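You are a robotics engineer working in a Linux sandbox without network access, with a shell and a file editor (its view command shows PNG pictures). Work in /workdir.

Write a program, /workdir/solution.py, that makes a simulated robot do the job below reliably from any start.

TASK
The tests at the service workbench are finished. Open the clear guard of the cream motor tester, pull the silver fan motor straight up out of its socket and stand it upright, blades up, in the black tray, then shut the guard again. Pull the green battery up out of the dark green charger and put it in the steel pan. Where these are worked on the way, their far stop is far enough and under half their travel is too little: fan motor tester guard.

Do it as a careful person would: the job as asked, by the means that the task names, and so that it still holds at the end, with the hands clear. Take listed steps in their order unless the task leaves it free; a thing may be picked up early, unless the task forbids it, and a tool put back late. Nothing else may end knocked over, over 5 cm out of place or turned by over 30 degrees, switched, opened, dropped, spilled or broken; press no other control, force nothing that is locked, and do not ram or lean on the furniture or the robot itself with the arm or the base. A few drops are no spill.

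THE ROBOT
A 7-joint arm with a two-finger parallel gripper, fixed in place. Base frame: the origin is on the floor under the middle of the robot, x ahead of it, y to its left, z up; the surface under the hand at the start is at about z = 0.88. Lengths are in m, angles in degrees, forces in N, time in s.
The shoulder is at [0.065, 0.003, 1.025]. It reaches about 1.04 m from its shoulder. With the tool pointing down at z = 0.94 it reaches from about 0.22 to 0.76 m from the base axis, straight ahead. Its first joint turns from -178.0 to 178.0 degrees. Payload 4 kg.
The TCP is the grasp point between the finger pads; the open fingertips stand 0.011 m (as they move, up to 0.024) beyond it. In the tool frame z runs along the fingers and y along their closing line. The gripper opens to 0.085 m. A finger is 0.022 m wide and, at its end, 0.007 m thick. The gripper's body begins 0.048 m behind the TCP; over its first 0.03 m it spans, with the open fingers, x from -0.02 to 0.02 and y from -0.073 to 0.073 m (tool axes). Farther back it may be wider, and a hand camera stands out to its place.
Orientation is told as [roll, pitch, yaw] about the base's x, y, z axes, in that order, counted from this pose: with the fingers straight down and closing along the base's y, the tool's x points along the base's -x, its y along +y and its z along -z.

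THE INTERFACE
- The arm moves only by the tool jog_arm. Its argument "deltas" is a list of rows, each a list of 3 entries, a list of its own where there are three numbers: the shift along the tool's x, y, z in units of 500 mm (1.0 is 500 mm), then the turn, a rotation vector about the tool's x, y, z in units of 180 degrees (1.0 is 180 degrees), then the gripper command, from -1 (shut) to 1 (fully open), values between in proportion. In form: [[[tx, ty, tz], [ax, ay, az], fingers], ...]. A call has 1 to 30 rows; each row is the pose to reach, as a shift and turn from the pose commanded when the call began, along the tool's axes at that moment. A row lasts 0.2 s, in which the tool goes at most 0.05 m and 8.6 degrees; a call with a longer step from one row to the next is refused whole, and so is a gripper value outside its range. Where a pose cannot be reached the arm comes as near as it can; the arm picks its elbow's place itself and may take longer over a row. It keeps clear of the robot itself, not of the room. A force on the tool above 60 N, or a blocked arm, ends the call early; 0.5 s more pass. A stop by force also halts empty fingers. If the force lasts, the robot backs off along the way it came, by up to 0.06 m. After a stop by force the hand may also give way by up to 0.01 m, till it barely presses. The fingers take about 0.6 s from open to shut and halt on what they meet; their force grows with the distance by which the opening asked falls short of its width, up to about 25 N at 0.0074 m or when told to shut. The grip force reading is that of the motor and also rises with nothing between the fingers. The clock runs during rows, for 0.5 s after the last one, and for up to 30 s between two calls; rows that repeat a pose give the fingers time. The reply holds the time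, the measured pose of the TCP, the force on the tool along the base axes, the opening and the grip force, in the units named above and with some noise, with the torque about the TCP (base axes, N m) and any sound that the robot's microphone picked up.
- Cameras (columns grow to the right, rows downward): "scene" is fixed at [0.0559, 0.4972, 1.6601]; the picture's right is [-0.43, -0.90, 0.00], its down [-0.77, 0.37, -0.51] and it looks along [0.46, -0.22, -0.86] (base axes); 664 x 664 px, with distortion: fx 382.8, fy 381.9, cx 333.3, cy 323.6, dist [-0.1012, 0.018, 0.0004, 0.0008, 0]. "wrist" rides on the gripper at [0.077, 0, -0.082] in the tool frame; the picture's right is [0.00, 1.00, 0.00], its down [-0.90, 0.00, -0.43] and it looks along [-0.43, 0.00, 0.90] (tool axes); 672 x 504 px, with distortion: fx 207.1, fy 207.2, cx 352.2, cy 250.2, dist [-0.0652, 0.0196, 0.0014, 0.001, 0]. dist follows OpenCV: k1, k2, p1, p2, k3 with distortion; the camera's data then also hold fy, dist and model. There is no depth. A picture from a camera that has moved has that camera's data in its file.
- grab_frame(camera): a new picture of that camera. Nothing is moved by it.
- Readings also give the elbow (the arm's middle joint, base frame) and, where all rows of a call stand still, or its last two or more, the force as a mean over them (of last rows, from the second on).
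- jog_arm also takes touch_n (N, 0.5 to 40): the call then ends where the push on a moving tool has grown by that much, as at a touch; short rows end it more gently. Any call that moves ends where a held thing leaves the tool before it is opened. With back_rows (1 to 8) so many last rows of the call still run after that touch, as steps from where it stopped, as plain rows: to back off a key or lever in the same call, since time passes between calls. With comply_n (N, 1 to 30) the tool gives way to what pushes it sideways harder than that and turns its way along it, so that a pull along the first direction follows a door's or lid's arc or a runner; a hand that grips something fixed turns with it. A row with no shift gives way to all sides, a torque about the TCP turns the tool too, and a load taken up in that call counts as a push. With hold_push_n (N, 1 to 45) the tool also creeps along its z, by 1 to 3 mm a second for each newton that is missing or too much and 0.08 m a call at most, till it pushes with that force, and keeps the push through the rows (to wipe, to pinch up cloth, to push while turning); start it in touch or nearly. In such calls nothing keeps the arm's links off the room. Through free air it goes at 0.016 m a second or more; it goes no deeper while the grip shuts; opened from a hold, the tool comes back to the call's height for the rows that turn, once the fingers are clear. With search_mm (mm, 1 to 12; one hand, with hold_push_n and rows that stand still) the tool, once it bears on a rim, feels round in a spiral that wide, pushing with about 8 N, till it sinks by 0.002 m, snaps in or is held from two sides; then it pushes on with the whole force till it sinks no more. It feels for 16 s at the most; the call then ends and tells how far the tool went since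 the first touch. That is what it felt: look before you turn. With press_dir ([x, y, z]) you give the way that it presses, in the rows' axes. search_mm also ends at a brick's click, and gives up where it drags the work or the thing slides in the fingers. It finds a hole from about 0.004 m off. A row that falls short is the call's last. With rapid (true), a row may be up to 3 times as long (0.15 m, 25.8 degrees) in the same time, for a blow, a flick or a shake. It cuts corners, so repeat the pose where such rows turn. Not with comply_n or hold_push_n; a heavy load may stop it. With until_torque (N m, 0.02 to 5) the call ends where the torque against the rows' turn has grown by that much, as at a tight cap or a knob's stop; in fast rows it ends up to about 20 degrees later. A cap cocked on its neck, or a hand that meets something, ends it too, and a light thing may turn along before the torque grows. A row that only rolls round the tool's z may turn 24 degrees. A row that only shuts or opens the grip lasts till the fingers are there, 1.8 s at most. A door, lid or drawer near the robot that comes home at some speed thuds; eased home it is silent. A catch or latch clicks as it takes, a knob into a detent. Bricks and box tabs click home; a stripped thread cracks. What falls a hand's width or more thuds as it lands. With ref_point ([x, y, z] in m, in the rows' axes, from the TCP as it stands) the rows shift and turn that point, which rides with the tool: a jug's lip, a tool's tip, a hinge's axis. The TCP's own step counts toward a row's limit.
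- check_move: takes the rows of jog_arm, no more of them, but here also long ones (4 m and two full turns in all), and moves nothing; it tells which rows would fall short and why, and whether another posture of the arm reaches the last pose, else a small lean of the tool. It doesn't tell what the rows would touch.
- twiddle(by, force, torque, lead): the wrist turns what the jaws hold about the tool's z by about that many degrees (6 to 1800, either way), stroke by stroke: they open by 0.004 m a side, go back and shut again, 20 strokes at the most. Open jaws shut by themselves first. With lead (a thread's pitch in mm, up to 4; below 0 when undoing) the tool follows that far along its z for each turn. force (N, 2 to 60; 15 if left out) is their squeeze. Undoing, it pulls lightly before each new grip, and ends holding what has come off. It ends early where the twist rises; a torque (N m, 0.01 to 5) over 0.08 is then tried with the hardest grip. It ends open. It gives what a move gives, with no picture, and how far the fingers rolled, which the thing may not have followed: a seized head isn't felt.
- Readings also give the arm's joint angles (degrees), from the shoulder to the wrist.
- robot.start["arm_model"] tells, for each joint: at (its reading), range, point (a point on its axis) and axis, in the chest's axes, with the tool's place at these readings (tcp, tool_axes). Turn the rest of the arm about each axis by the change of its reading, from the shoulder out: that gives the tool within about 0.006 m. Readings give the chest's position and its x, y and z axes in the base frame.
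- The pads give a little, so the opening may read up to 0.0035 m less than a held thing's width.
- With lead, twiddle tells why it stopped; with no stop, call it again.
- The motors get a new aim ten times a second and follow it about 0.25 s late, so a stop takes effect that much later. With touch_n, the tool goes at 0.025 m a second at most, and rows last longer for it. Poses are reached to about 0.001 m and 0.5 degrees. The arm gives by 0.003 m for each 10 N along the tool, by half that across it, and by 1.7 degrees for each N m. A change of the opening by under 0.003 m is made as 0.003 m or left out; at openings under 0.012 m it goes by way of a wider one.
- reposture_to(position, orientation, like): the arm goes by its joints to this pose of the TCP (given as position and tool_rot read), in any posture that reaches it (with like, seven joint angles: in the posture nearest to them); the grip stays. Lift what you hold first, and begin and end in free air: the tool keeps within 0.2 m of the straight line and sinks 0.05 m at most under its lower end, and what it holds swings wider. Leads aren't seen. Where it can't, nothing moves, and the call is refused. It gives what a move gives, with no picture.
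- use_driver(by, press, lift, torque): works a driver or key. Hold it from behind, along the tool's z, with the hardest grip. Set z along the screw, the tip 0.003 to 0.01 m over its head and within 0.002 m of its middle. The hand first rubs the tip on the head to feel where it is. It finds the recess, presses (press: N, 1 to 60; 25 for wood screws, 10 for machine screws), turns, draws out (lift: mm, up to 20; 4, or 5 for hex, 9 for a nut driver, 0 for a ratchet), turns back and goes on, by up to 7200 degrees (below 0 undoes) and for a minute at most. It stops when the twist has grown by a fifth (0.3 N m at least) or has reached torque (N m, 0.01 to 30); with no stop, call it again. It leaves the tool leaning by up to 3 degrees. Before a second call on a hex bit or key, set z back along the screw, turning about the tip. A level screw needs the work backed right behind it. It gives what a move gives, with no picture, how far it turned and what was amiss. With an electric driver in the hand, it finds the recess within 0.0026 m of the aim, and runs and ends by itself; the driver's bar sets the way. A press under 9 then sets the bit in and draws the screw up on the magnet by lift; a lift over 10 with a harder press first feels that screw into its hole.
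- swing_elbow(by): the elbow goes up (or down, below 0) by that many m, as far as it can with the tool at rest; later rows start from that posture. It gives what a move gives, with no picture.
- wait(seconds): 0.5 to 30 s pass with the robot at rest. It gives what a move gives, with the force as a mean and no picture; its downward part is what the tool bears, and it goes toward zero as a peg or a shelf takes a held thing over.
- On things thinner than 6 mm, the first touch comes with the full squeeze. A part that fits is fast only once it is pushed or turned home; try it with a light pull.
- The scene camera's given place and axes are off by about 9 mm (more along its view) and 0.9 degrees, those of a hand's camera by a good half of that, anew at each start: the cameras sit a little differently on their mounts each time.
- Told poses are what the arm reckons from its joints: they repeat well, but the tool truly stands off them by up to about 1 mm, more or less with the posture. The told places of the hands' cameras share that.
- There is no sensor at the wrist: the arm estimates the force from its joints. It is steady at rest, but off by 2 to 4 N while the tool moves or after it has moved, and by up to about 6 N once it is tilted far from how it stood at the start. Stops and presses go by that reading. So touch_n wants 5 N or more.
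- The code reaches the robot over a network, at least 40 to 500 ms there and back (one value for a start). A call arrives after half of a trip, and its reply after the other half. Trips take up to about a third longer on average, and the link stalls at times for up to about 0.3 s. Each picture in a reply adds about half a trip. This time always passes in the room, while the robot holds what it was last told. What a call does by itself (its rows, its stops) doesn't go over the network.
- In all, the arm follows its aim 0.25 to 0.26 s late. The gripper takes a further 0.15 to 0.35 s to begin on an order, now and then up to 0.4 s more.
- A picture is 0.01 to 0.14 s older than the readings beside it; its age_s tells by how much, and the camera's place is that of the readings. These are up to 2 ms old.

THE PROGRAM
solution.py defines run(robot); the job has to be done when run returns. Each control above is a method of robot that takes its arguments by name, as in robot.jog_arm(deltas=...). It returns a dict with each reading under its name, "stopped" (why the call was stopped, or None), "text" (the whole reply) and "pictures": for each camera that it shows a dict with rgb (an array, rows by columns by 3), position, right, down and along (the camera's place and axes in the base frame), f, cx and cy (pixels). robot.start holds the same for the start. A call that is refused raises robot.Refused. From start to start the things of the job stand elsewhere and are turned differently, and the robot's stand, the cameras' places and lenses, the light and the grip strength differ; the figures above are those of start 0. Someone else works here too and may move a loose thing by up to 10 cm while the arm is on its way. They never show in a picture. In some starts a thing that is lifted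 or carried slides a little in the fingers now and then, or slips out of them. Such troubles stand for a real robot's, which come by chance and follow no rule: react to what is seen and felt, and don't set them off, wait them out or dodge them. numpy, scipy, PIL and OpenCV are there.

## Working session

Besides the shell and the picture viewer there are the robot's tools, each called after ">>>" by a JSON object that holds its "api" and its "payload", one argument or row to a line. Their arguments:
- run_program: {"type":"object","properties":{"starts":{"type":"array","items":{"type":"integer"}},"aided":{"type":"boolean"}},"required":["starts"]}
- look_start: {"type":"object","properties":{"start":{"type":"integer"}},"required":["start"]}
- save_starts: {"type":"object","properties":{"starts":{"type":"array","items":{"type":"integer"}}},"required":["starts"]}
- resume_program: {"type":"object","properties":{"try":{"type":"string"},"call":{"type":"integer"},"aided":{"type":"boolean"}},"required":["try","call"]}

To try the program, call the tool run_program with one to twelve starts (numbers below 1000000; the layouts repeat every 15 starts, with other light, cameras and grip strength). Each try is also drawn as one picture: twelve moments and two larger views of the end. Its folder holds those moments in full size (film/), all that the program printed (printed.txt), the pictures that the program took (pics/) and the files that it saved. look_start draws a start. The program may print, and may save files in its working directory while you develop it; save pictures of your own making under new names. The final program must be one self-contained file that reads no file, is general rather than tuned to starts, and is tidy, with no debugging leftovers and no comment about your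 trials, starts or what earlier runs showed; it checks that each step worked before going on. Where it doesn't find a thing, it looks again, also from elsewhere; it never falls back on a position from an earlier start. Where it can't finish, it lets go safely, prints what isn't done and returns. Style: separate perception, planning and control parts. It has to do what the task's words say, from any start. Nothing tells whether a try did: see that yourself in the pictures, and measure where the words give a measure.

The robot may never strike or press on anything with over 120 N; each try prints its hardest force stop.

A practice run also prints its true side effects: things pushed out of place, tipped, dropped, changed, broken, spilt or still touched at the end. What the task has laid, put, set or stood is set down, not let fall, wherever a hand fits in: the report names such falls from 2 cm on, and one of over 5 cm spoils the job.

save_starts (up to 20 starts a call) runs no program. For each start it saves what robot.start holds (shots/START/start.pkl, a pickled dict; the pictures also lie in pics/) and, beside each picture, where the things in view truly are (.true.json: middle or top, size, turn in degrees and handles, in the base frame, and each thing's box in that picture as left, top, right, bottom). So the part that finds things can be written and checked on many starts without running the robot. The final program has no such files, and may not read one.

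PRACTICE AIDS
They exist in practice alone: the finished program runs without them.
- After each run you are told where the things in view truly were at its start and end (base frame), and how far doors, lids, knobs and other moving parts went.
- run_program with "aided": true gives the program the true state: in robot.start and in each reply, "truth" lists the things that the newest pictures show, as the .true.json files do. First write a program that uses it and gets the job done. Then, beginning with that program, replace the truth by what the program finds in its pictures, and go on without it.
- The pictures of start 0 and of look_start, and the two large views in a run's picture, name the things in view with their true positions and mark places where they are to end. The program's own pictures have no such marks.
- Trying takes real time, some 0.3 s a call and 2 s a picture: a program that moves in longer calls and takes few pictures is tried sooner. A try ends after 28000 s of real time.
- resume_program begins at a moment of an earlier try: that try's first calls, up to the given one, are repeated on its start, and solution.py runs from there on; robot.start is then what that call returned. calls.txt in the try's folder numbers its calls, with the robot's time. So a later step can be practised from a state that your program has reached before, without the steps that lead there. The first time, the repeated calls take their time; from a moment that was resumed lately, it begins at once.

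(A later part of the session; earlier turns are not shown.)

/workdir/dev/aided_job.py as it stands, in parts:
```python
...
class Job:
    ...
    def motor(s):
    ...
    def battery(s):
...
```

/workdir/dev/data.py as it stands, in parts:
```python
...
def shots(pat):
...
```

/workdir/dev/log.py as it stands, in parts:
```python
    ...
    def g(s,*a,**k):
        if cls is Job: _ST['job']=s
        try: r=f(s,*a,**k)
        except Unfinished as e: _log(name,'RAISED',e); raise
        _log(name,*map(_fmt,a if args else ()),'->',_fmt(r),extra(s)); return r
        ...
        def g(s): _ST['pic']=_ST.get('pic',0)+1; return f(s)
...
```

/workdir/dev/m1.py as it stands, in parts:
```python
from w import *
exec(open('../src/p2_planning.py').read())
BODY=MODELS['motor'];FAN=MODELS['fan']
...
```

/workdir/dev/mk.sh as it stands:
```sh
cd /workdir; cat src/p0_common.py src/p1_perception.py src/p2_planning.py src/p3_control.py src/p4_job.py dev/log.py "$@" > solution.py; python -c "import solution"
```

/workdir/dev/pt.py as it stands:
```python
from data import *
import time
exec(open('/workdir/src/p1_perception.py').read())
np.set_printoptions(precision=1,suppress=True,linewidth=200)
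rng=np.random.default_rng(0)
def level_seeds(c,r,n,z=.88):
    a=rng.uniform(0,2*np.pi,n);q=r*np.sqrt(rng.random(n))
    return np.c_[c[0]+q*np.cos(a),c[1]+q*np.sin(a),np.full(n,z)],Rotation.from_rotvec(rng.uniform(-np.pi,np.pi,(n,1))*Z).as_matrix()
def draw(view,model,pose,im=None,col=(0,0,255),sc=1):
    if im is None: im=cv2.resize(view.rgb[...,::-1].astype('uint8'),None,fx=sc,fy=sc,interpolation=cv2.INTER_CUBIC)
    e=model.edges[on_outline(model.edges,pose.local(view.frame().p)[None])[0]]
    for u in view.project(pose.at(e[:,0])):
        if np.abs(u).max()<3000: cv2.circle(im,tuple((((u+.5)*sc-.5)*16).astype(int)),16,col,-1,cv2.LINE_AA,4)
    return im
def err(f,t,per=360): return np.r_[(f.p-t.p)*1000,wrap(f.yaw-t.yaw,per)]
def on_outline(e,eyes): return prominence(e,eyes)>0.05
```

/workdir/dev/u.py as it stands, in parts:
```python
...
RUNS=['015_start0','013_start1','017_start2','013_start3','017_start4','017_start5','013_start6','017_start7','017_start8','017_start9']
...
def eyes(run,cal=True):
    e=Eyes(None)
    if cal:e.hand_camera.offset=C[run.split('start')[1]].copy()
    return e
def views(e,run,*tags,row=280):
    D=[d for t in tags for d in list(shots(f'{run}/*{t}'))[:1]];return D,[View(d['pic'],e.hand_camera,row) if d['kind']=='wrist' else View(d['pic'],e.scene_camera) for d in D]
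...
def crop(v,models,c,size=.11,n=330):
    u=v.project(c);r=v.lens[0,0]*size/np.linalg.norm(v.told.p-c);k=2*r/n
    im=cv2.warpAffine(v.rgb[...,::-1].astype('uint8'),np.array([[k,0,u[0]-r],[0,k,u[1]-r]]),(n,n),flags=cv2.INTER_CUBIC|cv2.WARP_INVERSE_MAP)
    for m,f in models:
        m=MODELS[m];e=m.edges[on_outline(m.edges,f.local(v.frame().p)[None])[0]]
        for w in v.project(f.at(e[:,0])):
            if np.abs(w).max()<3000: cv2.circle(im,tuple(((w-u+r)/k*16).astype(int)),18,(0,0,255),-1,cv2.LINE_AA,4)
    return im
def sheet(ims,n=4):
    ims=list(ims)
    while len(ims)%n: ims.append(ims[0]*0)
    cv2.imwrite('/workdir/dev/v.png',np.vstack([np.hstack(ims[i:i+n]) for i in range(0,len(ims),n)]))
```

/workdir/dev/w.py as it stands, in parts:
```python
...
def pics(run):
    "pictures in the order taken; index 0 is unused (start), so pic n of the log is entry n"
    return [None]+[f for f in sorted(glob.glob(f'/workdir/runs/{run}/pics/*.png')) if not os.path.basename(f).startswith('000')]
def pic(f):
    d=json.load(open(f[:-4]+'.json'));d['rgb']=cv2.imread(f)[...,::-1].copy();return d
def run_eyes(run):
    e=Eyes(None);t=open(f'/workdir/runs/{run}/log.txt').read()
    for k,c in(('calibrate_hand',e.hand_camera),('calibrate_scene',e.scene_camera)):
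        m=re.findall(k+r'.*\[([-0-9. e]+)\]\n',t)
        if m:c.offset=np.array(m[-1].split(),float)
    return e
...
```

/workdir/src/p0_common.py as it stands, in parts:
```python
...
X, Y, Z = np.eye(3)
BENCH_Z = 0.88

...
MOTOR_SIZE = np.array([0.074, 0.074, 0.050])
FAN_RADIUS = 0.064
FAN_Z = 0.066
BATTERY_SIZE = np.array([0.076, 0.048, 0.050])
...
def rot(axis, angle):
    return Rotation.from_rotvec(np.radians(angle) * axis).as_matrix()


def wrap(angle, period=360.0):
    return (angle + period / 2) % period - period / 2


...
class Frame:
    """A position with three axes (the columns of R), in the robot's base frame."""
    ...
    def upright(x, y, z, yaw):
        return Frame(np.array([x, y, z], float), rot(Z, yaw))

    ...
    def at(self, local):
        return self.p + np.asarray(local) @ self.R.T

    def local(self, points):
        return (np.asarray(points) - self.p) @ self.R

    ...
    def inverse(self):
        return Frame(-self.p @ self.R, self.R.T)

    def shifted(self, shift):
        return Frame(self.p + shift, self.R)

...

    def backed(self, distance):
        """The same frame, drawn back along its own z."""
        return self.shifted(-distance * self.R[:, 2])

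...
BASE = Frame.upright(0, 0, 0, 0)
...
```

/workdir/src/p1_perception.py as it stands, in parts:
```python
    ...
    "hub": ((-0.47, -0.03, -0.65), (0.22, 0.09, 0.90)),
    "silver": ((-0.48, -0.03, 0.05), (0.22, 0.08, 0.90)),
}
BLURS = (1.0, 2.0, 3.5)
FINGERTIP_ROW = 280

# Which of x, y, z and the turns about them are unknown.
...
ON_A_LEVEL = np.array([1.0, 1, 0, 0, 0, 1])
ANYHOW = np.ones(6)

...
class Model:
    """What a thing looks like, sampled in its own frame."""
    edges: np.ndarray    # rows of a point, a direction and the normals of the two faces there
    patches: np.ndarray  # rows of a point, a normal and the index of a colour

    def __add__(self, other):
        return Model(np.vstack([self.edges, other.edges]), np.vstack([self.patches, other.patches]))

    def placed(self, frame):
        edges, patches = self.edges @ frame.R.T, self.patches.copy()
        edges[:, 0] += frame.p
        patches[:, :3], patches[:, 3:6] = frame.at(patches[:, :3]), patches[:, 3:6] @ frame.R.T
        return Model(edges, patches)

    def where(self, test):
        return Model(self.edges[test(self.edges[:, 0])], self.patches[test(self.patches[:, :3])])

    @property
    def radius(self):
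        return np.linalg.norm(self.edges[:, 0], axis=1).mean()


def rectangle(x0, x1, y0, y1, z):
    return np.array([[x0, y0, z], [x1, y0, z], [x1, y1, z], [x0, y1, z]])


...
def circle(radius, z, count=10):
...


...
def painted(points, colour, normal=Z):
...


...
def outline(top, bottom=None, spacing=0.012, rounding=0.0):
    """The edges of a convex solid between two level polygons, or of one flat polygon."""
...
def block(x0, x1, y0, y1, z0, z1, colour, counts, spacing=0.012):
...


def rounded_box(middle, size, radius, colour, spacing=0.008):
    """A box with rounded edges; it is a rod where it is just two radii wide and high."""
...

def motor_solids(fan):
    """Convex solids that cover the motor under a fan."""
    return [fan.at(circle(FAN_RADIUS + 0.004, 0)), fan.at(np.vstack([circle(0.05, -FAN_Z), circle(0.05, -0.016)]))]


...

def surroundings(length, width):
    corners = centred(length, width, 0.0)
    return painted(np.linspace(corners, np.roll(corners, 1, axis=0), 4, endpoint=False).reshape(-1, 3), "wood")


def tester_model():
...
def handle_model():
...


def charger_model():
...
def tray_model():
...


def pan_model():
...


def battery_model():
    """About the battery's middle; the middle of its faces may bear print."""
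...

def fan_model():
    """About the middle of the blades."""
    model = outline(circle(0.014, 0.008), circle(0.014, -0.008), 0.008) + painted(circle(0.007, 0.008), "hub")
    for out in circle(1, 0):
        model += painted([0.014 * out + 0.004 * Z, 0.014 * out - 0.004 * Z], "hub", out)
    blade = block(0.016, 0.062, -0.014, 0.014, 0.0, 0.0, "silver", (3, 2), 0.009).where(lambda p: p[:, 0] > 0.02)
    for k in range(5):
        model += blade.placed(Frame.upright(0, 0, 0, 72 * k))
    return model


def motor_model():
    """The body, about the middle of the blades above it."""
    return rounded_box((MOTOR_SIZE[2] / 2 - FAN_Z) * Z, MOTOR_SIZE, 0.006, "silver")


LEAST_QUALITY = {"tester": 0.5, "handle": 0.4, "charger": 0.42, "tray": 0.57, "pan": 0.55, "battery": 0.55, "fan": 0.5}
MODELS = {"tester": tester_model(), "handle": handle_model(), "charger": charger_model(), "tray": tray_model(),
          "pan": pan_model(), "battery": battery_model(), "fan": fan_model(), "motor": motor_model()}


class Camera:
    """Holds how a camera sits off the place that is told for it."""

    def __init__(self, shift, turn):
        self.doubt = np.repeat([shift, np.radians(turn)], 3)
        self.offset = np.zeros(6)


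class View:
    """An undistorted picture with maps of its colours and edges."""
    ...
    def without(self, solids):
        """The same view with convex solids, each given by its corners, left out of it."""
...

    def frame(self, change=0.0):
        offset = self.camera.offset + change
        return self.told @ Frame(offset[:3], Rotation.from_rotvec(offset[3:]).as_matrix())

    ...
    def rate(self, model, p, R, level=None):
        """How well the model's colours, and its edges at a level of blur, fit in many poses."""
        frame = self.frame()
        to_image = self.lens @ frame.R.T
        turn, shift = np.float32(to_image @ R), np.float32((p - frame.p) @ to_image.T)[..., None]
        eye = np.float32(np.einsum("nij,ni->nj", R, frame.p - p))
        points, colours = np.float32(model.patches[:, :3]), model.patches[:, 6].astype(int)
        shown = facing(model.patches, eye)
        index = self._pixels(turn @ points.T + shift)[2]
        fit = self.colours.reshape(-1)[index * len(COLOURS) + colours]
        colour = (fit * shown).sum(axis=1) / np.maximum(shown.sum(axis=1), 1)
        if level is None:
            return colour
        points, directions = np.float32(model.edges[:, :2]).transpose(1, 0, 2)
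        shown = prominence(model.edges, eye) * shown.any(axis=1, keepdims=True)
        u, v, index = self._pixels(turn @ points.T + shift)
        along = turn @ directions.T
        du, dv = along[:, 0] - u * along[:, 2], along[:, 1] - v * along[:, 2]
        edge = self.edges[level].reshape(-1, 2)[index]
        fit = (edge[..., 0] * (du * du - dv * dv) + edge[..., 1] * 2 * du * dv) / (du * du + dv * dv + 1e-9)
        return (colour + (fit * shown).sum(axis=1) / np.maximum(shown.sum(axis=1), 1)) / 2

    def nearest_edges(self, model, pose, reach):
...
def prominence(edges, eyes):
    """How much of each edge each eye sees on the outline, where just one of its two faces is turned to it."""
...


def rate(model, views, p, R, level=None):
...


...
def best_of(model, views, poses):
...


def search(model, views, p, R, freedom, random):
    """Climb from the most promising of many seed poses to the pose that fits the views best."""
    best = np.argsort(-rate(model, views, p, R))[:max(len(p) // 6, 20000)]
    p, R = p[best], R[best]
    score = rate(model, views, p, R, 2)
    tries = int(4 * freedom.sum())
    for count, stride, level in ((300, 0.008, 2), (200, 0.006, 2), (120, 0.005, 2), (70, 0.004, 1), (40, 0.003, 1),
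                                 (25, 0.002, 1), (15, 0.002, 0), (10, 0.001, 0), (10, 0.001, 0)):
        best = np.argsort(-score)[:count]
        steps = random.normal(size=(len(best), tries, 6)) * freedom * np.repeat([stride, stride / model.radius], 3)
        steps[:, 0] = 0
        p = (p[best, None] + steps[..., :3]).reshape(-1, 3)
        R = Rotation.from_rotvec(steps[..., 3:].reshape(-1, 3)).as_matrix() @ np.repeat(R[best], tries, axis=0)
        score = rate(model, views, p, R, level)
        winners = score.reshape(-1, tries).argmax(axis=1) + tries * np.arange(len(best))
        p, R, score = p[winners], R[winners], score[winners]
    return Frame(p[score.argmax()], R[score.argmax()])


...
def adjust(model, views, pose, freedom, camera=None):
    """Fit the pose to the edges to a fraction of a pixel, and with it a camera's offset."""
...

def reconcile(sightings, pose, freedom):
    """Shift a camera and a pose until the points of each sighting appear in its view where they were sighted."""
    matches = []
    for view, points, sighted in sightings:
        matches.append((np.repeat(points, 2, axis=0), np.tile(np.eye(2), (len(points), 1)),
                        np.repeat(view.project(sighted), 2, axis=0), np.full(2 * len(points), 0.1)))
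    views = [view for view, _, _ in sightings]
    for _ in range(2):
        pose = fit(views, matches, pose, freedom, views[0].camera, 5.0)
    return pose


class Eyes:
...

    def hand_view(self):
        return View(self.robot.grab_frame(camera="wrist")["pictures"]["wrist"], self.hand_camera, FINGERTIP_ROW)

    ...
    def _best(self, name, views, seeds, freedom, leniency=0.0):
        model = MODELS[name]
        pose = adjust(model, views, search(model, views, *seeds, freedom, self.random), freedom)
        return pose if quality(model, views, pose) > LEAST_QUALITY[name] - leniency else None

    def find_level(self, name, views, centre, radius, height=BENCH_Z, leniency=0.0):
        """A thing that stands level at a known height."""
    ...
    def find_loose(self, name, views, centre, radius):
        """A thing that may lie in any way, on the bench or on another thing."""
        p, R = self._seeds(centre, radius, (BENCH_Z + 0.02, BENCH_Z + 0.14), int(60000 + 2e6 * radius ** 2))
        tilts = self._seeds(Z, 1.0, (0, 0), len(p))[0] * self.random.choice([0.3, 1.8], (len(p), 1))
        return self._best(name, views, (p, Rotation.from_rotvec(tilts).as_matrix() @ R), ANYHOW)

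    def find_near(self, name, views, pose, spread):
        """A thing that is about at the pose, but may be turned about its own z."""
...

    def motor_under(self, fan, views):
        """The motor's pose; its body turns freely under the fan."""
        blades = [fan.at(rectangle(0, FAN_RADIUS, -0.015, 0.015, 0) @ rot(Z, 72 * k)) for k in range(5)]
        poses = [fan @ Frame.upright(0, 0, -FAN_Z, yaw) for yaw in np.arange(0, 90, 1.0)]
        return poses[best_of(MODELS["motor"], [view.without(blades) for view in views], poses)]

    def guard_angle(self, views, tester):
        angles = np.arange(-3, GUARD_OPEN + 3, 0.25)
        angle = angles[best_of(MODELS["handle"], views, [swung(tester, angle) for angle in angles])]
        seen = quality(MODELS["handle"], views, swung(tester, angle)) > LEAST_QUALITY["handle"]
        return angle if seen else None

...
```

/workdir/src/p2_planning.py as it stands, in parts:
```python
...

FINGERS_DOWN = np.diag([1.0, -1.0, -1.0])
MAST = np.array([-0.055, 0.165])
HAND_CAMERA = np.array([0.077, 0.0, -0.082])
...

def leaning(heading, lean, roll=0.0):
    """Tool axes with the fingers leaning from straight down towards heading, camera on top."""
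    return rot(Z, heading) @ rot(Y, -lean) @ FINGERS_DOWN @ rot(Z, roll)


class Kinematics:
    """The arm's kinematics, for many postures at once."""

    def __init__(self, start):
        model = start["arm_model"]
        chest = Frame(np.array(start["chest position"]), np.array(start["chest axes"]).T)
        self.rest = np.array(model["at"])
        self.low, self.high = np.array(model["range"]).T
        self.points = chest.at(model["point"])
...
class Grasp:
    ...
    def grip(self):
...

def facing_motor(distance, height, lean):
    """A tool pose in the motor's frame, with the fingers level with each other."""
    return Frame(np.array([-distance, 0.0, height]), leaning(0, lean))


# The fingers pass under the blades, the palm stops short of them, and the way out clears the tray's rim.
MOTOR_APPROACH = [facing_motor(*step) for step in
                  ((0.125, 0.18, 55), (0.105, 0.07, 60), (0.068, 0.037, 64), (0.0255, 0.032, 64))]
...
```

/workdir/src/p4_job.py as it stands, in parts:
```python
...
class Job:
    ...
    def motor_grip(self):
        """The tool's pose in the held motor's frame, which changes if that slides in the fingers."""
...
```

```bash
cd /workdir && python - <<'E'
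p='src/p1_perception.py';s=open(p).read()
def rep(a,b):
    global s
    assert s.count(a)==1,a
    s=s.replace(a,b)
rep('''    "silver": ((-0.48, -0.03, 0.05), (0.22, 0.08, 0.90)),''','''    "silver": ((-0.45, -0.03, -0.10), (0.26, 0.09, 1.10)),''')
rep('''FINGERTIP_ROW = 280
''','''FINGERTIP_ROW, PALM_ROW = 280, 385
''')
rep('''ANYHOW = np.ones(6)''','''BETWEEN_PADS = np.array([1.0, 0, 1, 0, 1, 0])
ANYHOW = np.ones(6)''')
rep('''    @property
    def radius(self):
        return np.linalg.norm(self.edges[:, 0], axis=1).mean()
''','''    @property
    def middle(self):
        return self.edges[:, 0].mean(axis=0)

    @property
    def radius(self):
        return np.linalg.norm(self.edges[:, 0] - self.middle, axis=1).mean()
''')
rep(s[s.index('def motor_solids'):s.index('def surroundings')],'''def motor_solid(motor):
    return motor.at(CORNERS * MOTOR_SIZE + MOTOR_SIZE[2] / 2 * Z)


def battery_solid(battery):
    return battery.at(CORNERS * BATTERY_SIZE * 1.1)


''')
rep(s[s.index('def fan_model'):s.index('class Camera')],'''def fan_model():
    """The hub and the blades, in the motor's frame, which lies under its middle."""
    model = outline(circle(0.014, 0.008), circle(0.014, -0.008), 0.008) + painted(circle(0.007, 0.008), "hub")
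    for out in circle(1, 0):
        model += painted([0.014 * out + 0.004 * Z, 0.014 * out - 0.004 * Z], "hub", out)
    blade = block(0.016, 0.062, -0.014, 0.014, 0.0, 0.0, "silver", (3, 2), 0.009).where(lambda p: p[:, 0] > 0.02)
    for k in range(5):
        model += blade.placed(BASE.spun(72 * k))
    return model.placed(BASE.shifted(FAN_Z * Z))


FAN, MOTOR_BODY = fan_model(), rounded_box(MOTOR_SIZE[2] / 2 * Z, MOTOR_SIZE, 0.006, "silver")
MODELS = {"tester": tester_model(), "handle": handle_model(), "charger": charger_model(), "tray": tray_model(),
          "pan": pan_model(), "battery": battery_model(), "motor": MOTOR_BODY + FAN}
LEAST_QUALITY = {"tester": 0.5, "handle": 0.4, "charger": 0.42, "tray": 0.57, "pan": 0.55, "battery": 0.55,
                 "motor": 0.5}


''')
rep('''    def frame(self, change=0.0):''','''    def relative_to(self, frame):
        view = copy.copy(self)
        view.told = frame.inverse() @ self.told
        return view

    def frame(self, change=0.0):''')
rep('''        p = (p[best, None] + steps[..., :3]).reshape(-1, 3)
        R = Rotation.from_rotvec(steps[..., 3:].reshape(-1, 3)).as_matrix() @ np.repeat(R[best], tries, axis=0)
''','''        middles = ((p + R @ model.middle)[best, None] + steps[..., :3]).reshape(-1, 3)
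        R = Rotation.from_rotvec(steps[..., 3:].reshape(-1, 3)).as_matrix() @ np.repeat(R[best], tries, axis=0)
        p = middles - R @ model.middle
''')
rep('''def reconcile(''','''def with_fan_turned(views, pose, freedom):
    """The motor's model with its freely turning fan set as it is seen, and the pose of its body."""
    for _ in range(2):
        spin, turn = 2 * best_of(FAN, views, [pose.spun(angle) for angle in range(0, 72, 2)]), 0
        if freedom.all():
            blade = rectangle(0, FAN_RADIUS, -0.015, 0.015, FAN_Z)
            between = [view.without([pose.spun(spin + 72 * k).at(blade) for k in range(5)]) for view in views]
            turn = best_of(MOTOR_BODY, between, [pose.spun(angle) for angle in range(90)])
        model = MOTOR_BODY + FAN.placed(BASE.spun(spin - turn))
        pose = adjust(model, views, pose.spun(turn), freedom)
    return model, pose


def reconcile(''')
rep('''    def hand_view(self):
        return View(self.robot.grab_frame(camera="wrist")["pictures"]["wrist"], self.hand_camera, FINGERTIP_ROW)''','''    def hand_view(self, lowest_row=FINGERTIP_ROW):
        return View(self.robot.grab_frame(camera="wrist")["pictures"]["wrist"], self.hand_camera, lowest_row)''')
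rep('''        model = MODELS[name]
        pose = adjust(model, views, search(model, views, *seeds, freedom, self.random), freedom)
''','''        model, pose = MODELS[name], search(MODELS[name], views, *seeds, freedom, self.random)
        if name == "motor":
            model, pose = with_fan_turned(views, pose, freedom)
        pose = adjust(model, views, pose, freedom)
''')
rep('''        return self._best(name, views, (p, Rotation.from_rotvec(tilts).as_matrix() @ R), ANYHOW)''','''        R = Rotation.from_rotvec(tilts).as_matrix() @ R
        return self._best(name, views, (p - R @ MODELS[name].middle, R), ANYHOW)''')
rep(s[s.index('    def motor_under'):s.index('    def guard_angle')],'''    def motor_grip(self, view, tool):
        """The tool's pose in the frame of the held motor, which can slide and swing between the pads."""
        samples = self.random.uniform([0.02, 0.025, 55], [0.052, 0.055, 140], (4000, 3))
        poses = [facing_motor(*sample).inverse().spun(90 * k) for k, sample in enumerate(samples)]
        seeds = np.array([pose.p for pose in poses]), np.array([pose.R for pose in poses])
        pose = self._best("motor", [view.relative_to(tool)], seeds, BETWEEN_PADS, leniency=0.2)
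        return pose and min((pose.spun(90 * k).inverse() for k in range(4)), key=lambda grip: grip.p[0])

''')
open(p,'w').write(s)

p='src/p0_common.py';s=open(p).read()
rep('''    def backed(self''','''    def spun(self, angle):
        """The same frame, turned about its own z."""
        return Frame(self.p, self.R @ rot(Z, angle))

    def backed(self''')
rep('''BENCH_Z = 0.88''','''CORNERS = np.array(list(itertools.product((-0.5, 0.5), repeat=3)))
FINGERS_DOWN = np.diag([1.0, -1.0, -1.0])
BENCH_Z = 0.88''')
s=s.rstrip('\n')+'''


def leaning(heading, lean):
    """Tool axes with the fingers leaning from straight down towards heading, camera on top."""
    return rot(Z, heading) @ rot(Y, -lean) @ FINGERS_DOWN


def facing_motor(distance, height, lean):
    """A tool pose in the motor's frame, with the fingers level with each other."""
    return Frame(np.array([-distance, 0.0, height]), leaning(0, lean))


'''
open(p,'w').write(s)
p='src/p2_planning.py';s=open(p).read()
rep('''FINGERS_DOWN = np.diag([1.0, -1.0, -1.0])\n''','')
rep(s[s.index('def leaning'):s.index('class Kinematics')],'')
rep(s[s.index('def facing_motor'):s.index('# The fingers pass under')],'')
open(p,'w').write(s)
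E
cd dev && cat > m2.py <<'E'
from w import *
import json
exec(open('../src/p2_planning.py').read());exec(open('../src/p3_control.py').read())
np.set_printoptions(precision=3)
_q=quality;ST={}
def quality(m,v,p):
    ST.update(q=_q(m,v,p),m=m,p=p,v=v);return ST['q']
import pt,u
def tool_of(run,n):
    "tool pose from the told camera pose"
    d=pic(pics(run)[n]);c=Frame(np.array(d['position']),Rotation.from_matrix(np.array([d['right'],d['down'],d['along']]).T).as_matrix())
    return c@CAM.inverse()
d=next(shots('015_start6/*motor_up'));v=View(d['pic'],Camera(0,0));CAM=Frame(d['p'],d['R']).inverse()@v.told
E
python - <<'E'
import re
# make the dev modules share one namespace so that quality can be wrapped
open('/workdir/dev/ns.py','w').write('''import sys,glob,pickle,re,json,os,time;sys.path.insert(0,'/workdir/dev')
from layouts import *
for _f in('p0_common','p1_perception','p2_planning','p3_control','p4_job'): exec(open(f'/workdir/src/{_f}.py').read())
def on_outline(e,eyes): return prominence(e,eyes)>0.1
for _f,_a in(('data','def shots'),('u','RUNS='),('w','def pics')):
    _s=open(f'/workdir/dev/{_f}.py').read();exec(_s[_s.index(_a):].split("if __name__")[0])
np.set_printoptions(precision=3,suppress=True,linewidth=200)
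_q=quality;ST={}
def quality(m,v,p):
    ST.update(q=_q(m,v,p),m=m,p=p,v=v);return ST['q']
def last(size=.1,n=260,k=0):
    MODELS['_']=ST['m'];return crop(ST['v'][k],[('_',ST['p'])],ST['p'].at(ST['m'].middle),size,n)
def tool_of(run,n):
    d=pic(pics(run)[n]);c=Frame(np.array(d['position']),Rotation.from_matrix(np.array([d['right'],d['down'],d['along']]).T).as_matrix())
    return c@CAM.inverse()
_d=next(shots('015_start6/*motor_up'));CAM=Frame(_d['p'],_d['R']).inverse()@View(_d['pic'],Camera(0,0)).told
def lean(g): return 180-g.tilt
''')
E
cat > m2.py <<'E'
from ns import *
ims=[]
for run,n in [('022_start19',14),('021_start5',12),('022_start13',12),('022_start16',12),('022_start17',12),('022_start18',12),('021_start0',12),('021_start12',12)]:
    e=run_eyes(run);t0=time.time();g=e.motor_grip(View(pic(pics(run)[n]),e.hand_camera,PALM_ROW),tool_of(run,n))
    print(run,'q%.2f'%ST['q'],g and (g.p,round(lean(g),1)),'%.1fs'%(time.time()-t0));ims.append(last(.085))
for run in RUNS[1:]:
    e=eyes(run);D,vs=views(e,run,'motor_over',row=PALM_ROW);g=e.motor_grip(vs[0],Frame(D[0]['p'],D[0]['R']))
    t=[x for x in D[0]['truth'] if x['name']=='fan motor'];print(run,'q%.2f'%ST['q'],g and (g.p,round(lean(g),1)),'err',t and (Frame(D[0]['p'],D[0]['R'])@g.inverse()).at(.029*Z)-t[0]['centre'])
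sheet(ims,4)
E
python m2.py
```

```text
022_start19 q0.62 (array([-0.07 ,  0.   ,  0.046]), 129.4) 0.5s
021_start5 q0.69 (array([-0.053, -0.   ,  0.018]), 109.9) 0.6s
022_start13 q0.62 (array([-0.027, -0.   ,  0.03 ]), 67.5) 0.5s
022_start16 q0.61 (array([-0.028,  0.   ,  0.033]), 62.9) 0.5s
022_start17 q0.73 (array([-0.028,  0.   ,  0.034]), 62.6) 0.5s
022_start18 q0.74 (array([-0.027, -0.   ,  0.033]), 63.1) 0.5s
021_start0 q0.71 (array([-0.029,  0.   ,  0.03 ]), 63.1) 0.5s
021_start12 q0.68 (array([-0.028, -0.   ,  0.034]), 62.4) 0.5s
013_start1 q0.73 (array([-0.031, -0.   ,  0.032]), 59.5) err [-0.001 -0.001  0.   ]
017_start2 q0.37 (array([-0.026, -0.   ,  0.03 ]), 114.3) err [-0.011 -0.005 -0.014]
013_start3 q0.74 (array([-0.031,  0.   ,  0.033]), 58.9) err [ 0.001 -0.    -0.   ]
017_start4 q0.66 (array([-0.026,  0.   ,  0.032]), 63.0) err [-0.001 -0.001  0.001]
017_start5 q0.70 (array([-0.027,  0.   ,  0.033]), 65.4) err [0.    0.001 0.   ]
013_start6 q0.64 (array([-0.031, -0.   ,  0.031]), 64.1) err [ 0.001 -0.    -0.   ]
017_start7 q0.65 (array([-0.029, -0.   ,  0.034]), 61.3) err [ 0.003 -0.    -0.002]
017_start8 q0.54 (array([-0.03 ,  0.   ,  0.035]), 62.4) err [-0.001  0.002 -0.001]
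017_start9 q0.70 (array([-0.027, -0.   ,  0.032]), 62.7) err [0.001 0.    0.001]
```

View /workdir/dev/v.png

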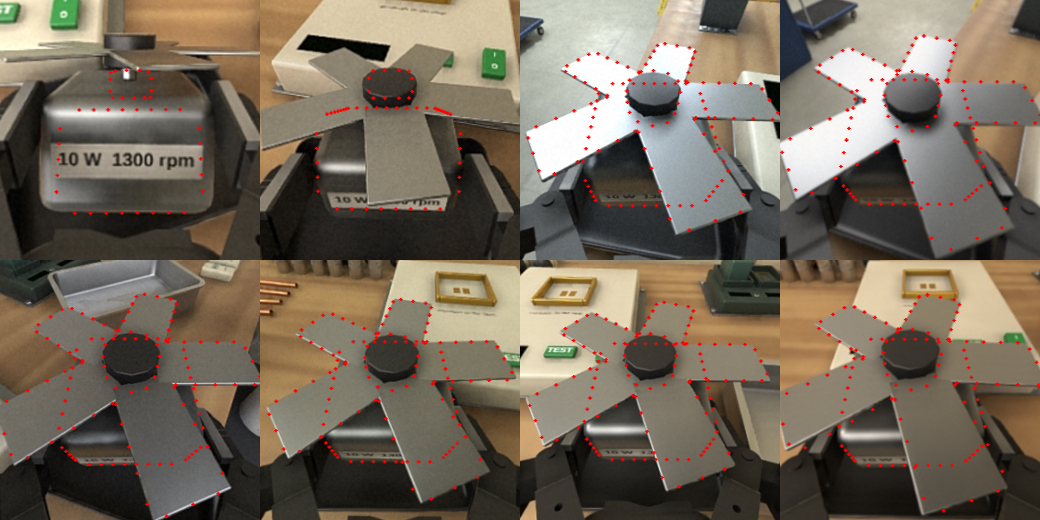

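```bash
cd /workdir && python - <<'E'
p='src/p1_perception.py';s=open(p).read()
def rep(a,b):
    global s
    assert s.count(a)==1,a
    s=s.replace(a,b)
rep('''        return (colour + (fit * shown).sum(axis=1) / np.maximum(shown.sum(axis=1), 1)) / 2
''','''        extent = np.maximum(shown.sum(axis=1), 1)  # poses that show more of the model count for more
        return (colour + (fit * shown).sum(axis=1) / np.sqrt(extent * extent.max())) / 2
''')
rep(s[s.index('    def motor_grip'):s.index('    def guard_angle')],'''    def motor_grip(self, view, tool):
        """The tool's pose in the frame of the held motor, which can slide and swing between the pads."""
        views = [view.relative_to(tool)]
        steps = np.arange(0.021, 0.054, 0.002)
        poses = [facing_motor(*grip).inverse() for grip in itertools.product(steps, steps, range(55, 140, 2))]
        p, R = np.array([pose.p for pose in poses]), np.array([pose.R for pose in poses])
        spins = [MOTOR_BODY + FAN.placed(BASE.spun(spin)) for spin in range(0, 72, 9)]
        best = np.argmax(np.max([rate(model, views, p, R, 1) for model in spins], axis=0))
        model, pose = with_fan_turned(views, poses[best], BETWEEN_PADS)
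        quality(model, views, pose)
        return pose.inverse()

''')
open(p,'w').write(s)
E
cd dev; python m2.py
```

```text
022_start19 q0.70 (array([-0.037,  0.   ,  0.043]), 110.3) 2.1s
021_start5 q0.67 (array([-0.052,  0.   ,  0.051]), 73.0) 2.1s
022_start13 q0.62 (array([-0.027,  0.   ,  0.03 ]), 67.5) 2.0s
022_start16 q0.61 (array([-0.028,  0.   ,  0.033]), 62.9) 1.8s
022_start17 q0.73 (array([-0.028,  0.   ,  0.034]), 62.6) 1.7s
022_start18 q0.74 (array([-0.027,  0.   ,  0.034]), 62.9) 1.8s
021_start0 q0.71 (array([-0.029,  0.   ,  0.03 ]), 63.1) 2.0s
021_start12 q0.67 (array([-0.028,  0.   ,  0.034]), 61.6) 2.0s
013_start1 q0.72 (array([-0.033,  0.   ,  0.033]), 58.8) err [-0.    -0.003 -0.001]
017_start2 q0.40 (array([-0.017,  0.   ,  0.029]), 114.4) err [-0.016 -0.007 -0.007]
013_start3 q0.74 (array([-0.032,  0.   ,  0.033]), 58.9) err [ 0.001 -0.    -0.   ]
017_start4 q0.67 (array([-0.027,  0.   ,  0.033]), 63.1) err [-0.001 -0.001  0.   ]
017_start5 q0.70 (array([-0.027,  0.   ,  0.033]), 65.4) err [0.    0.001 0.   ]
013_start6 q0.64 (array([-0.031,  0.   ,  0.032]), 64.4) err [ 0.001 -0.    -0.001]
017_start7 q0.66 (array([-0.029,  0.   ,  0.034]), 61.2) err [ 0.003 -0.    -0.002]
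017_start8 q0.54 (array([-0.03 ,  0.   ,  0.035]), 62.4) err [-0.001  0.002 -0.001]
017_start9 q0.70 (array([-0.027,  0.   ,  0.032]), 62.7) err [0.001 0.    0.001]
```

View /workdir/dev/v.png

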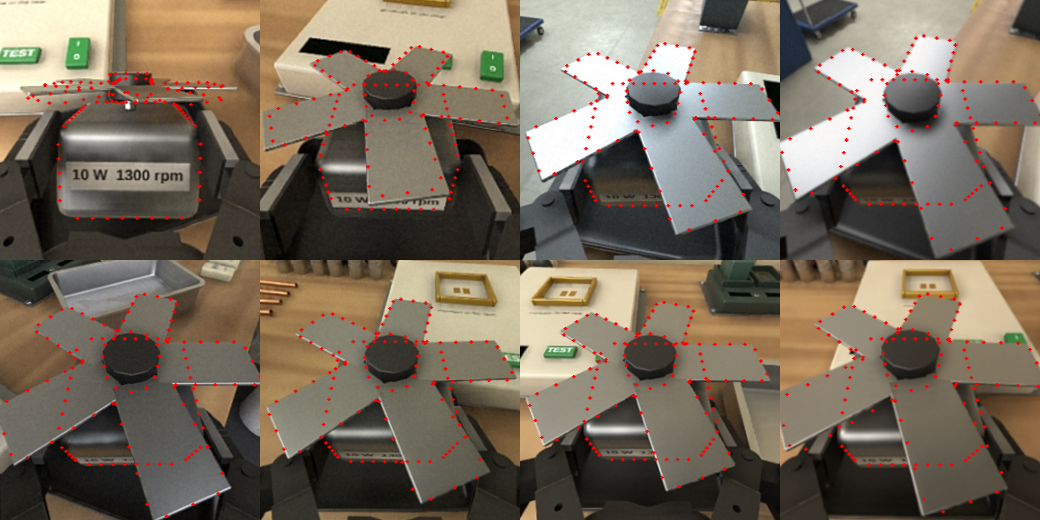

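```bash
cd /workdir/dev; cat > m3.py <<'E'
from ns import *
ims=[]
for run in('017_start2','017_start8'):
  e=eyes(run);print(e.hand_camera.offset)
  for tag in('motor_up','motor_over'):
    D,vs=views(e,run,tag,row=PALM_ROW);T=Frame(D[0]['p'],D[0]['R']);g=e.motor_grip(vs[0],T);ims.append(last(.085));print(g.p,lean(g),ST['q'])
    m,p=with_fan_turned([vs[0].relative_to(T)],MOTOR_APPROACH[-1].inverse(),BETWEEN_PADS);v=[vs[0].relative_to(T)];quality(m,v,p);ims.append(last(.085));print('  nominal',p.inverse().p,ST['q'],rate(m,v,p.p[None],p.R[None]))
sheet(ims,4)
E
python m3.py
```

```text
[-0.002 -0.003  0.01  -0.004  0.008 -0.004]
[-0.029  0.     0.034] 63.111992677057174 0.6915896487312124
  nominal [-0.029  0.     0.034] 0.6911102433271448 [0.971]
[-0.017  0.     0.029] 114.37623235279209 0.39616696172241544
  nominal [-0.029  0.     0.035] 0.3919257521666345 [0.335]
[-0.001  0.005  0.004 -0.001  0.003 -0.005]
[-0.028  0.     0.034] 62.150938675024236 0.663301982688454
  nominal [-0.028  0.     0.033] 0.6658250082213923 [0.957]
[-0.03   0.     0.035] 62.398162868279385 0.5382322328832914
  nominal [-0.03   0.     0.035] 0.5358747454746714 [0.601]
```

View /workdir/dev/v.png

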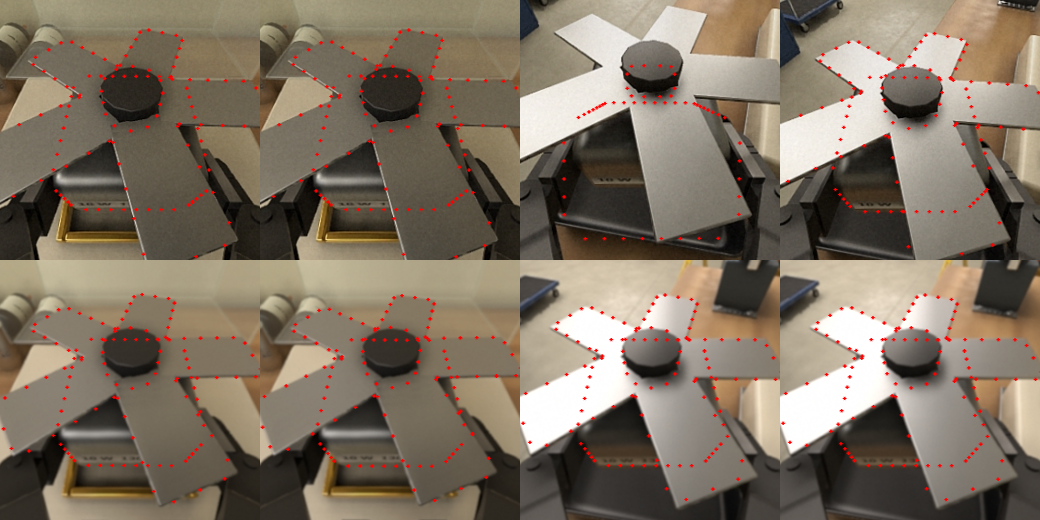

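```bash
cd /workdir && python - <<'E'
p='src/p1_perception.py';s=open(p).read()
def rep(a,b):
    global s
    assert s.count(a)==1,a
    s=s.replace(a,b)
rep('''((-0.45, -0.03, -0.10), (0.26, 0.09, 1.10))''','''((-0.50, -0.03, 0.05), (0.28, 0.10, 1.40))''')
rep(s[s.index('def with_fan_turned'):s.index('def reconcile')],'''def adjust_motor(views, pose, freedom):
    """Like adjust, for the motor. Also gives its model, with the freely turning fan set as it is seen."""
    for _ in range(2):
        spin, turn = 2 * best_of(FAN, views, [pose.spun(angle) for angle in range(0, 72, 2)]), 0
        if freedom.all():
            blade = rectangle(0, FAN_RADIUS, -0.015, 0.015, FAN_Z)
            between = [view.without([pose.spun(spin + 72 * k).at(blade) for k in range(5)]) for view in views]
            turn = best_of(MOTOR_BODY, between, [pose.spun(angle) for angle in range(90)])
        fan = FAN.placed(BASE.spun(spin - turn))
        eyes = pose.local([view.frame().p for view in views]) - FAN_Z * Z
        from_above = (eyes[:, 2] > 0.4 * np.linalg.norm(eyes, axis=1)).all()
        pose = adjust(fan if from_above else MOTOR_BODY + fan, views, pose.spun(turn), freedom)
    return pose, MOTOR_BODY + fan


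''')
rep('''            model, pose = with_fan_turned(views, pose, freedom)
        pose = adjust(model, views, pose, freedom)
''','''            pose, model = adjust_motor(views, pose, freedom)
        else:
            pose = adjust(model, views, pose, freedom)
''')
rep('''        best = np.argmax(np.max([rate(model, views, p, R, 1) for model in spins], axis=0))
        model, pose = with_fan_turned(views, poses[best], BETWEEN_PADS)
        quality(model, views, pose)
        return pose.inverse()
''','''        by_edges = [rate(model, views, p, R, 1) - rate(model, views, p, R) / 2 for model in spins]
        pose, model = adjust_motor(views, poses[np.max(by_edges, axis=0).argmax()], BETWEEN_PADS)
        return pose.inverse() if quality(model, views, pose) > LEAST_QUALITY["motor"] - 0.1 else None
''')
open(p,'w').write(s)
E
cd dev; python m2.py; cat > m1.py <<'E'
from ns import *
ims=[]
for run,ns,c,r in [('022_start19',(16,17),(.511,-.443),.15),('022_start19',(18,19),(.511,-.443),.3),('022_start19',(29,),(.511,-.643),.2),('022_start19',(30,31),(.485,-.5),.02),('022_start19',(26,27,28),(.311,-.443),.2),('022_start19',(20,),(.711,-.443),.2),('022_start19',(23,24,25),(.511,-.242),.2),
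    ('021_start12',(16,17,18),(.446,-.166),.15),('021_start12',(19,20,21),(.452,-.183),.02),('022_start13',(16,17,18),(.27,.37),.15),('022_start17',(16,17,18),(.3,-.17),.15),('022_start17',(14,15),(.3,-.17),.03)]:
    e=run_eyes(run);vs=[view(e,run,n) for n in ns];t0=time.time()
    e.find_loose('motor',vs,c,r);m=ST['p'];print(run,ns,'q%.2f'%ST['q'],'mid',m.at(.029*Z),'tilt %.0f yaw %.0f %.0fs'%(m.tilt,wrap(m.yaw,90),time.time()-t0));ims.append(last())
sheet(ims,4)
E
python m1.py
```

```text
022_start19 q0.71 (array([-0.037,  0.   ,  0.043]), 110.5) 2.8s
021_start5 q0.67 (array([-0.047,  0.   ,  0.047]), 74.4) 2.5s
022_start13 q0.67 (array([-0.027,  0.   ,  0.03 ]), 67.5) 2.3s
022_start16 q0.69 (array([-0.027,  0.   ,  0.032]), 62.9) 2.4s
022_start17 q0.73 (array([-0.027,  0.   ,  0.033]), 62.9) 2.3s
022_start18 q0.74 (array([-0.027,  0.   ,  0.033]), 63.2) 2.2s
021_start0 q0.70 (array([-0.029,  0.   ,  0.03 ]), 63.1) 2.5s
021_start12 q0.68 (array([-0.027,  0.   ,  0.032]), 63.3) 2.6s
013_start1 q0.73 (array([-0.031,  0.   ,  0.032]), 59.4) err [-0.001 -0.001  0.   ]
017_start2 q0.55 (array([-0.029,  0.   ,  0.035]), 65.8) err [ 0.001  0.    -0.001]
013_start3 q0.75 (array([-0.031,  0.   ,  0.033]), 59.1) err [ 0.001 -0.001  0.   ]
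017_start4 q0.65 (array([-0.027,  0.   ,  0.033]), 62.6) err [-0.001 -0.002 -0.   ]
017_start5 q0.70 (array([-0.027,  0.   ,  0.032]), 65.7) err [-0.     0.001  0.   ]
013_start6 q0.63 (array([-0.034,  0.   ,  0.035]), 63.0) err [ 0.    -0.003 -0.003]
017_start7 q0.64 (array([-0.03 ,  0.   ,  0.034]), 62.0) err [ 0.003 -0.    -0.001]
017_start8 q0.64 (array([-0.028,  0.   ,  0.034]), 63.0) err [-0.001  0.001 -0.   ]
017_start9 q0.70 (array([-0.027,  0.   ,  0.032]), 62.7) err [0.001 0.    0.001]
022_start19 (16, 17) q0.69 mid [ 0.479 -0.467  0.985] tilt 67 yaw -4 2s
022_start19 (18, 19) q0.65 mid [ 0.478 -0.467  0.987] tilt 71 yaw 2 4s
022_start19 (29,) q0.65 mid [ 0.405 -0.559  0.902] tilt 89 yaw -7 1s
022_start19 (30, 31) q0.73 mid [ 0.479 -0.467  0.986] tilt 67 yaw -44 2s
022_start19 (26, 27, 28) q0.63 mid [ 0.408 -0.478  0.892] tilt 103 yaw 5 3s
022_start19 (20,) q0.57 mid [ 0.617 -0.442  0.989] tilt 81 yaw 2 1s
022_start19 (23, 24, 25) q0.48 mid [ 0.534 -0.06   0.923] tilt 139 yaw 43 4s
021_start12 (16, 17, 18) q0.76 mid [ 0.453 -0.184  0.914] tilt 2 yaw 3 3s
021_start12 (19, 20, 21) q0.73 mid [ 0.453 -0.184  0.913] tilt 0 yaw 3 3s
022_start13 (16, 17, 18) q0.74 mid [0.27  0.384 0.916] tilt 0 yaw 4 3s
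022_start17 (16, 17, 18) q0.76 mid [ 0.294 -0.17   0.914] tilt 1 yaw 26 3s
022_start17 (14, 15) q0.74 mid [ 0.294 -0.169  0.913] tilt 1 yaw 31 2s
```

```bash
cd /workdir && sed -i 's/steps = np.arange(0.021, 0.054, 0.002)/steps = np.arange(0.022, 0.054, 0.003)/; s/range(55, 140, 2))\]/range(55, 140, 3))]/; s/for spin in range(0, 72, 9)\]/for spin in range(0, 72, 8)]/; s/by_edges = \[rate(model, views, p, R, 1)/by_edges = [rate(model, views, p, R, 2)/' src/p1_perception.py && cd dev && python m2.py | cut -c1-100; cat > m4.py <<'E'
from ns import *
for run,ns in[('022_start13',(14,15)),('022_start14',(16,17)),('022_start16',(14,15)),('022_start17',(14,15)),('022_start18',(14,15)),('021_start0',(14,15)),('021_start5',(14,15)),('021_start12',(14,15))]:
    t=open(f'../runs/{run}/log.txt').read();g=np.array(re.findall(r'find_level tray \[1\] \[[^\]]*\] 0.15 -> \(\[([^\]]*)\]',t)[-1].split(),float)
    e=run_eyes(run);vs=[view(e,run,n) for n in ns];m=e.find_near('motor',vs,Frame.upright(*g[:2],.884,0),.03);o=['m q%.2f z%.3f t%.1f'%(ST['q'],m.p[2],m.tilt)]
    for k,sol in(('none',[]),('body',[motor_solid(m)]),('disc',[m.at(circle(.045,FAN_Z))]),('all',[motor_solid(m),m.at(circle(.068,FAN_Z))])):
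        w=[v.without(sol) for v in vs];e.find_level('tray',w,g,.11);o.append('%s %.2f %2.0fmm'%(k,ST['q'],1000*np.linalg.norm(ST['p'].p-g)))
    print(run,*o,sep=' | ')
E
python m4.py
```

```text
022_start19 q0.70 (array([-0.037,  0.   ,  0.043]), 110.4) 0.8s
021_start5 q0.67 (array([-0.047,  0.   ,  0.047]), 74.4) 0.9s
022_start13 q0.60 (array([-0.027,  0.   ,  0.032]), 64.2) 0.8s
022_start16 q0.69 (array([-0.027,  0.   ,  0.033]), 62.2) 0.8s
022_start17 q0.73 (array([-0.027,  0.   ,  0.033]), 62.9) 0.8s
022_start18 q0.74 (array([-0.027,  0.   ,  0.033]), 63.2) 0.9s
021_start0 q0.70 (array([-0.029,  0.   ,  0.03 ]), 63.1) 0.9s
021_start12 q0.68 (array([-0.027,  0.   ,  0.032]), 63.4) 0.8s
013_start1 q0.73 (array([-0.031,  0.   ,  0.032]), 59.4) err [-0.001 -0.001  0.   ]
017_start2 q0.55 (array([-0.029,  0.   ,  0.035]), 65.8) err [ 0.001  0.    -0.001]
013_start3 q0.75 (array([-0.031,  0.   ,  0.033]), 59.1) err [ 0.001 -0.001  0.   ]
017_start4 q0.65 (array([-0.027,  0.   ,  0.033]), 62.6) err [-0.001 -0.002 -0.   ]
017_start5 q0.70 (array([-0.027,  0.   ,  0.032]), 65.7) err [0.    0.001 0.   ]
013_start6 q0.63 (array([-0.034,  0.   ,  0.035]), 63.0) err [ 0.    -0.003 -0.003]
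017_start7 q0.64 (array([-0.03 ,  0.   ,  0.034]), 62.0) err [ 0.003 -0.    -0.001]
017_start8 q0.64 (array([-0.028,  0.   ,  0.034]), 62.9) err [-0.001  0.001 -0.   ]
017_start9 q0.70 (array([-0.027,  0.   ,  0.032]), 62.7) err [0.001 0.    0.001]
022_start13 | m q0.74 z0.885 t0.3 | none 0.34  3mm | body 0.36  3mm | disc 0.35  3mm | all 0.21 50mm
022_start14 | m q0.72 z0.885 t0.7 | none 0.47  1mm | body 0.50  1mm | disc 0.55  1mm | all 0.38  3mm
022_start16 | m q0.71 z0.885 t0.0 | none 0.41  2mm | body 0.42  1mm | disc 0.48  3mm | all 0.33 14mm
022_start17 | m q0.74 z0.884 t0.8 | none 0.49  4mm | body 0.45  4mm | disc 0.48  4mm | all 0.28  4mm
022_start18 | m q0.74 z0.883 t0.8 | none 0.55  8mm | body 0.53  8mm | disc 0.62  8mm | all 0.57  6mm
021_start0 | m q0.73 z0.885 t0.8 | none 0.45  5mm | body 0.46  6mm | disc 0.49  6mm | all 0.42  6mm
021_start5 | m q0.73 z0.884 t0.5 | none 0.55  2mm | body 0.57  7mm | disc 0.62  2mm | all 0.61  2mm
021_start12 | m q0.74 z0.885 t0.6 | none 0.53  2mm | body 0.50  2mm | disc 0.55  4mm | all 0.41  3mm
```

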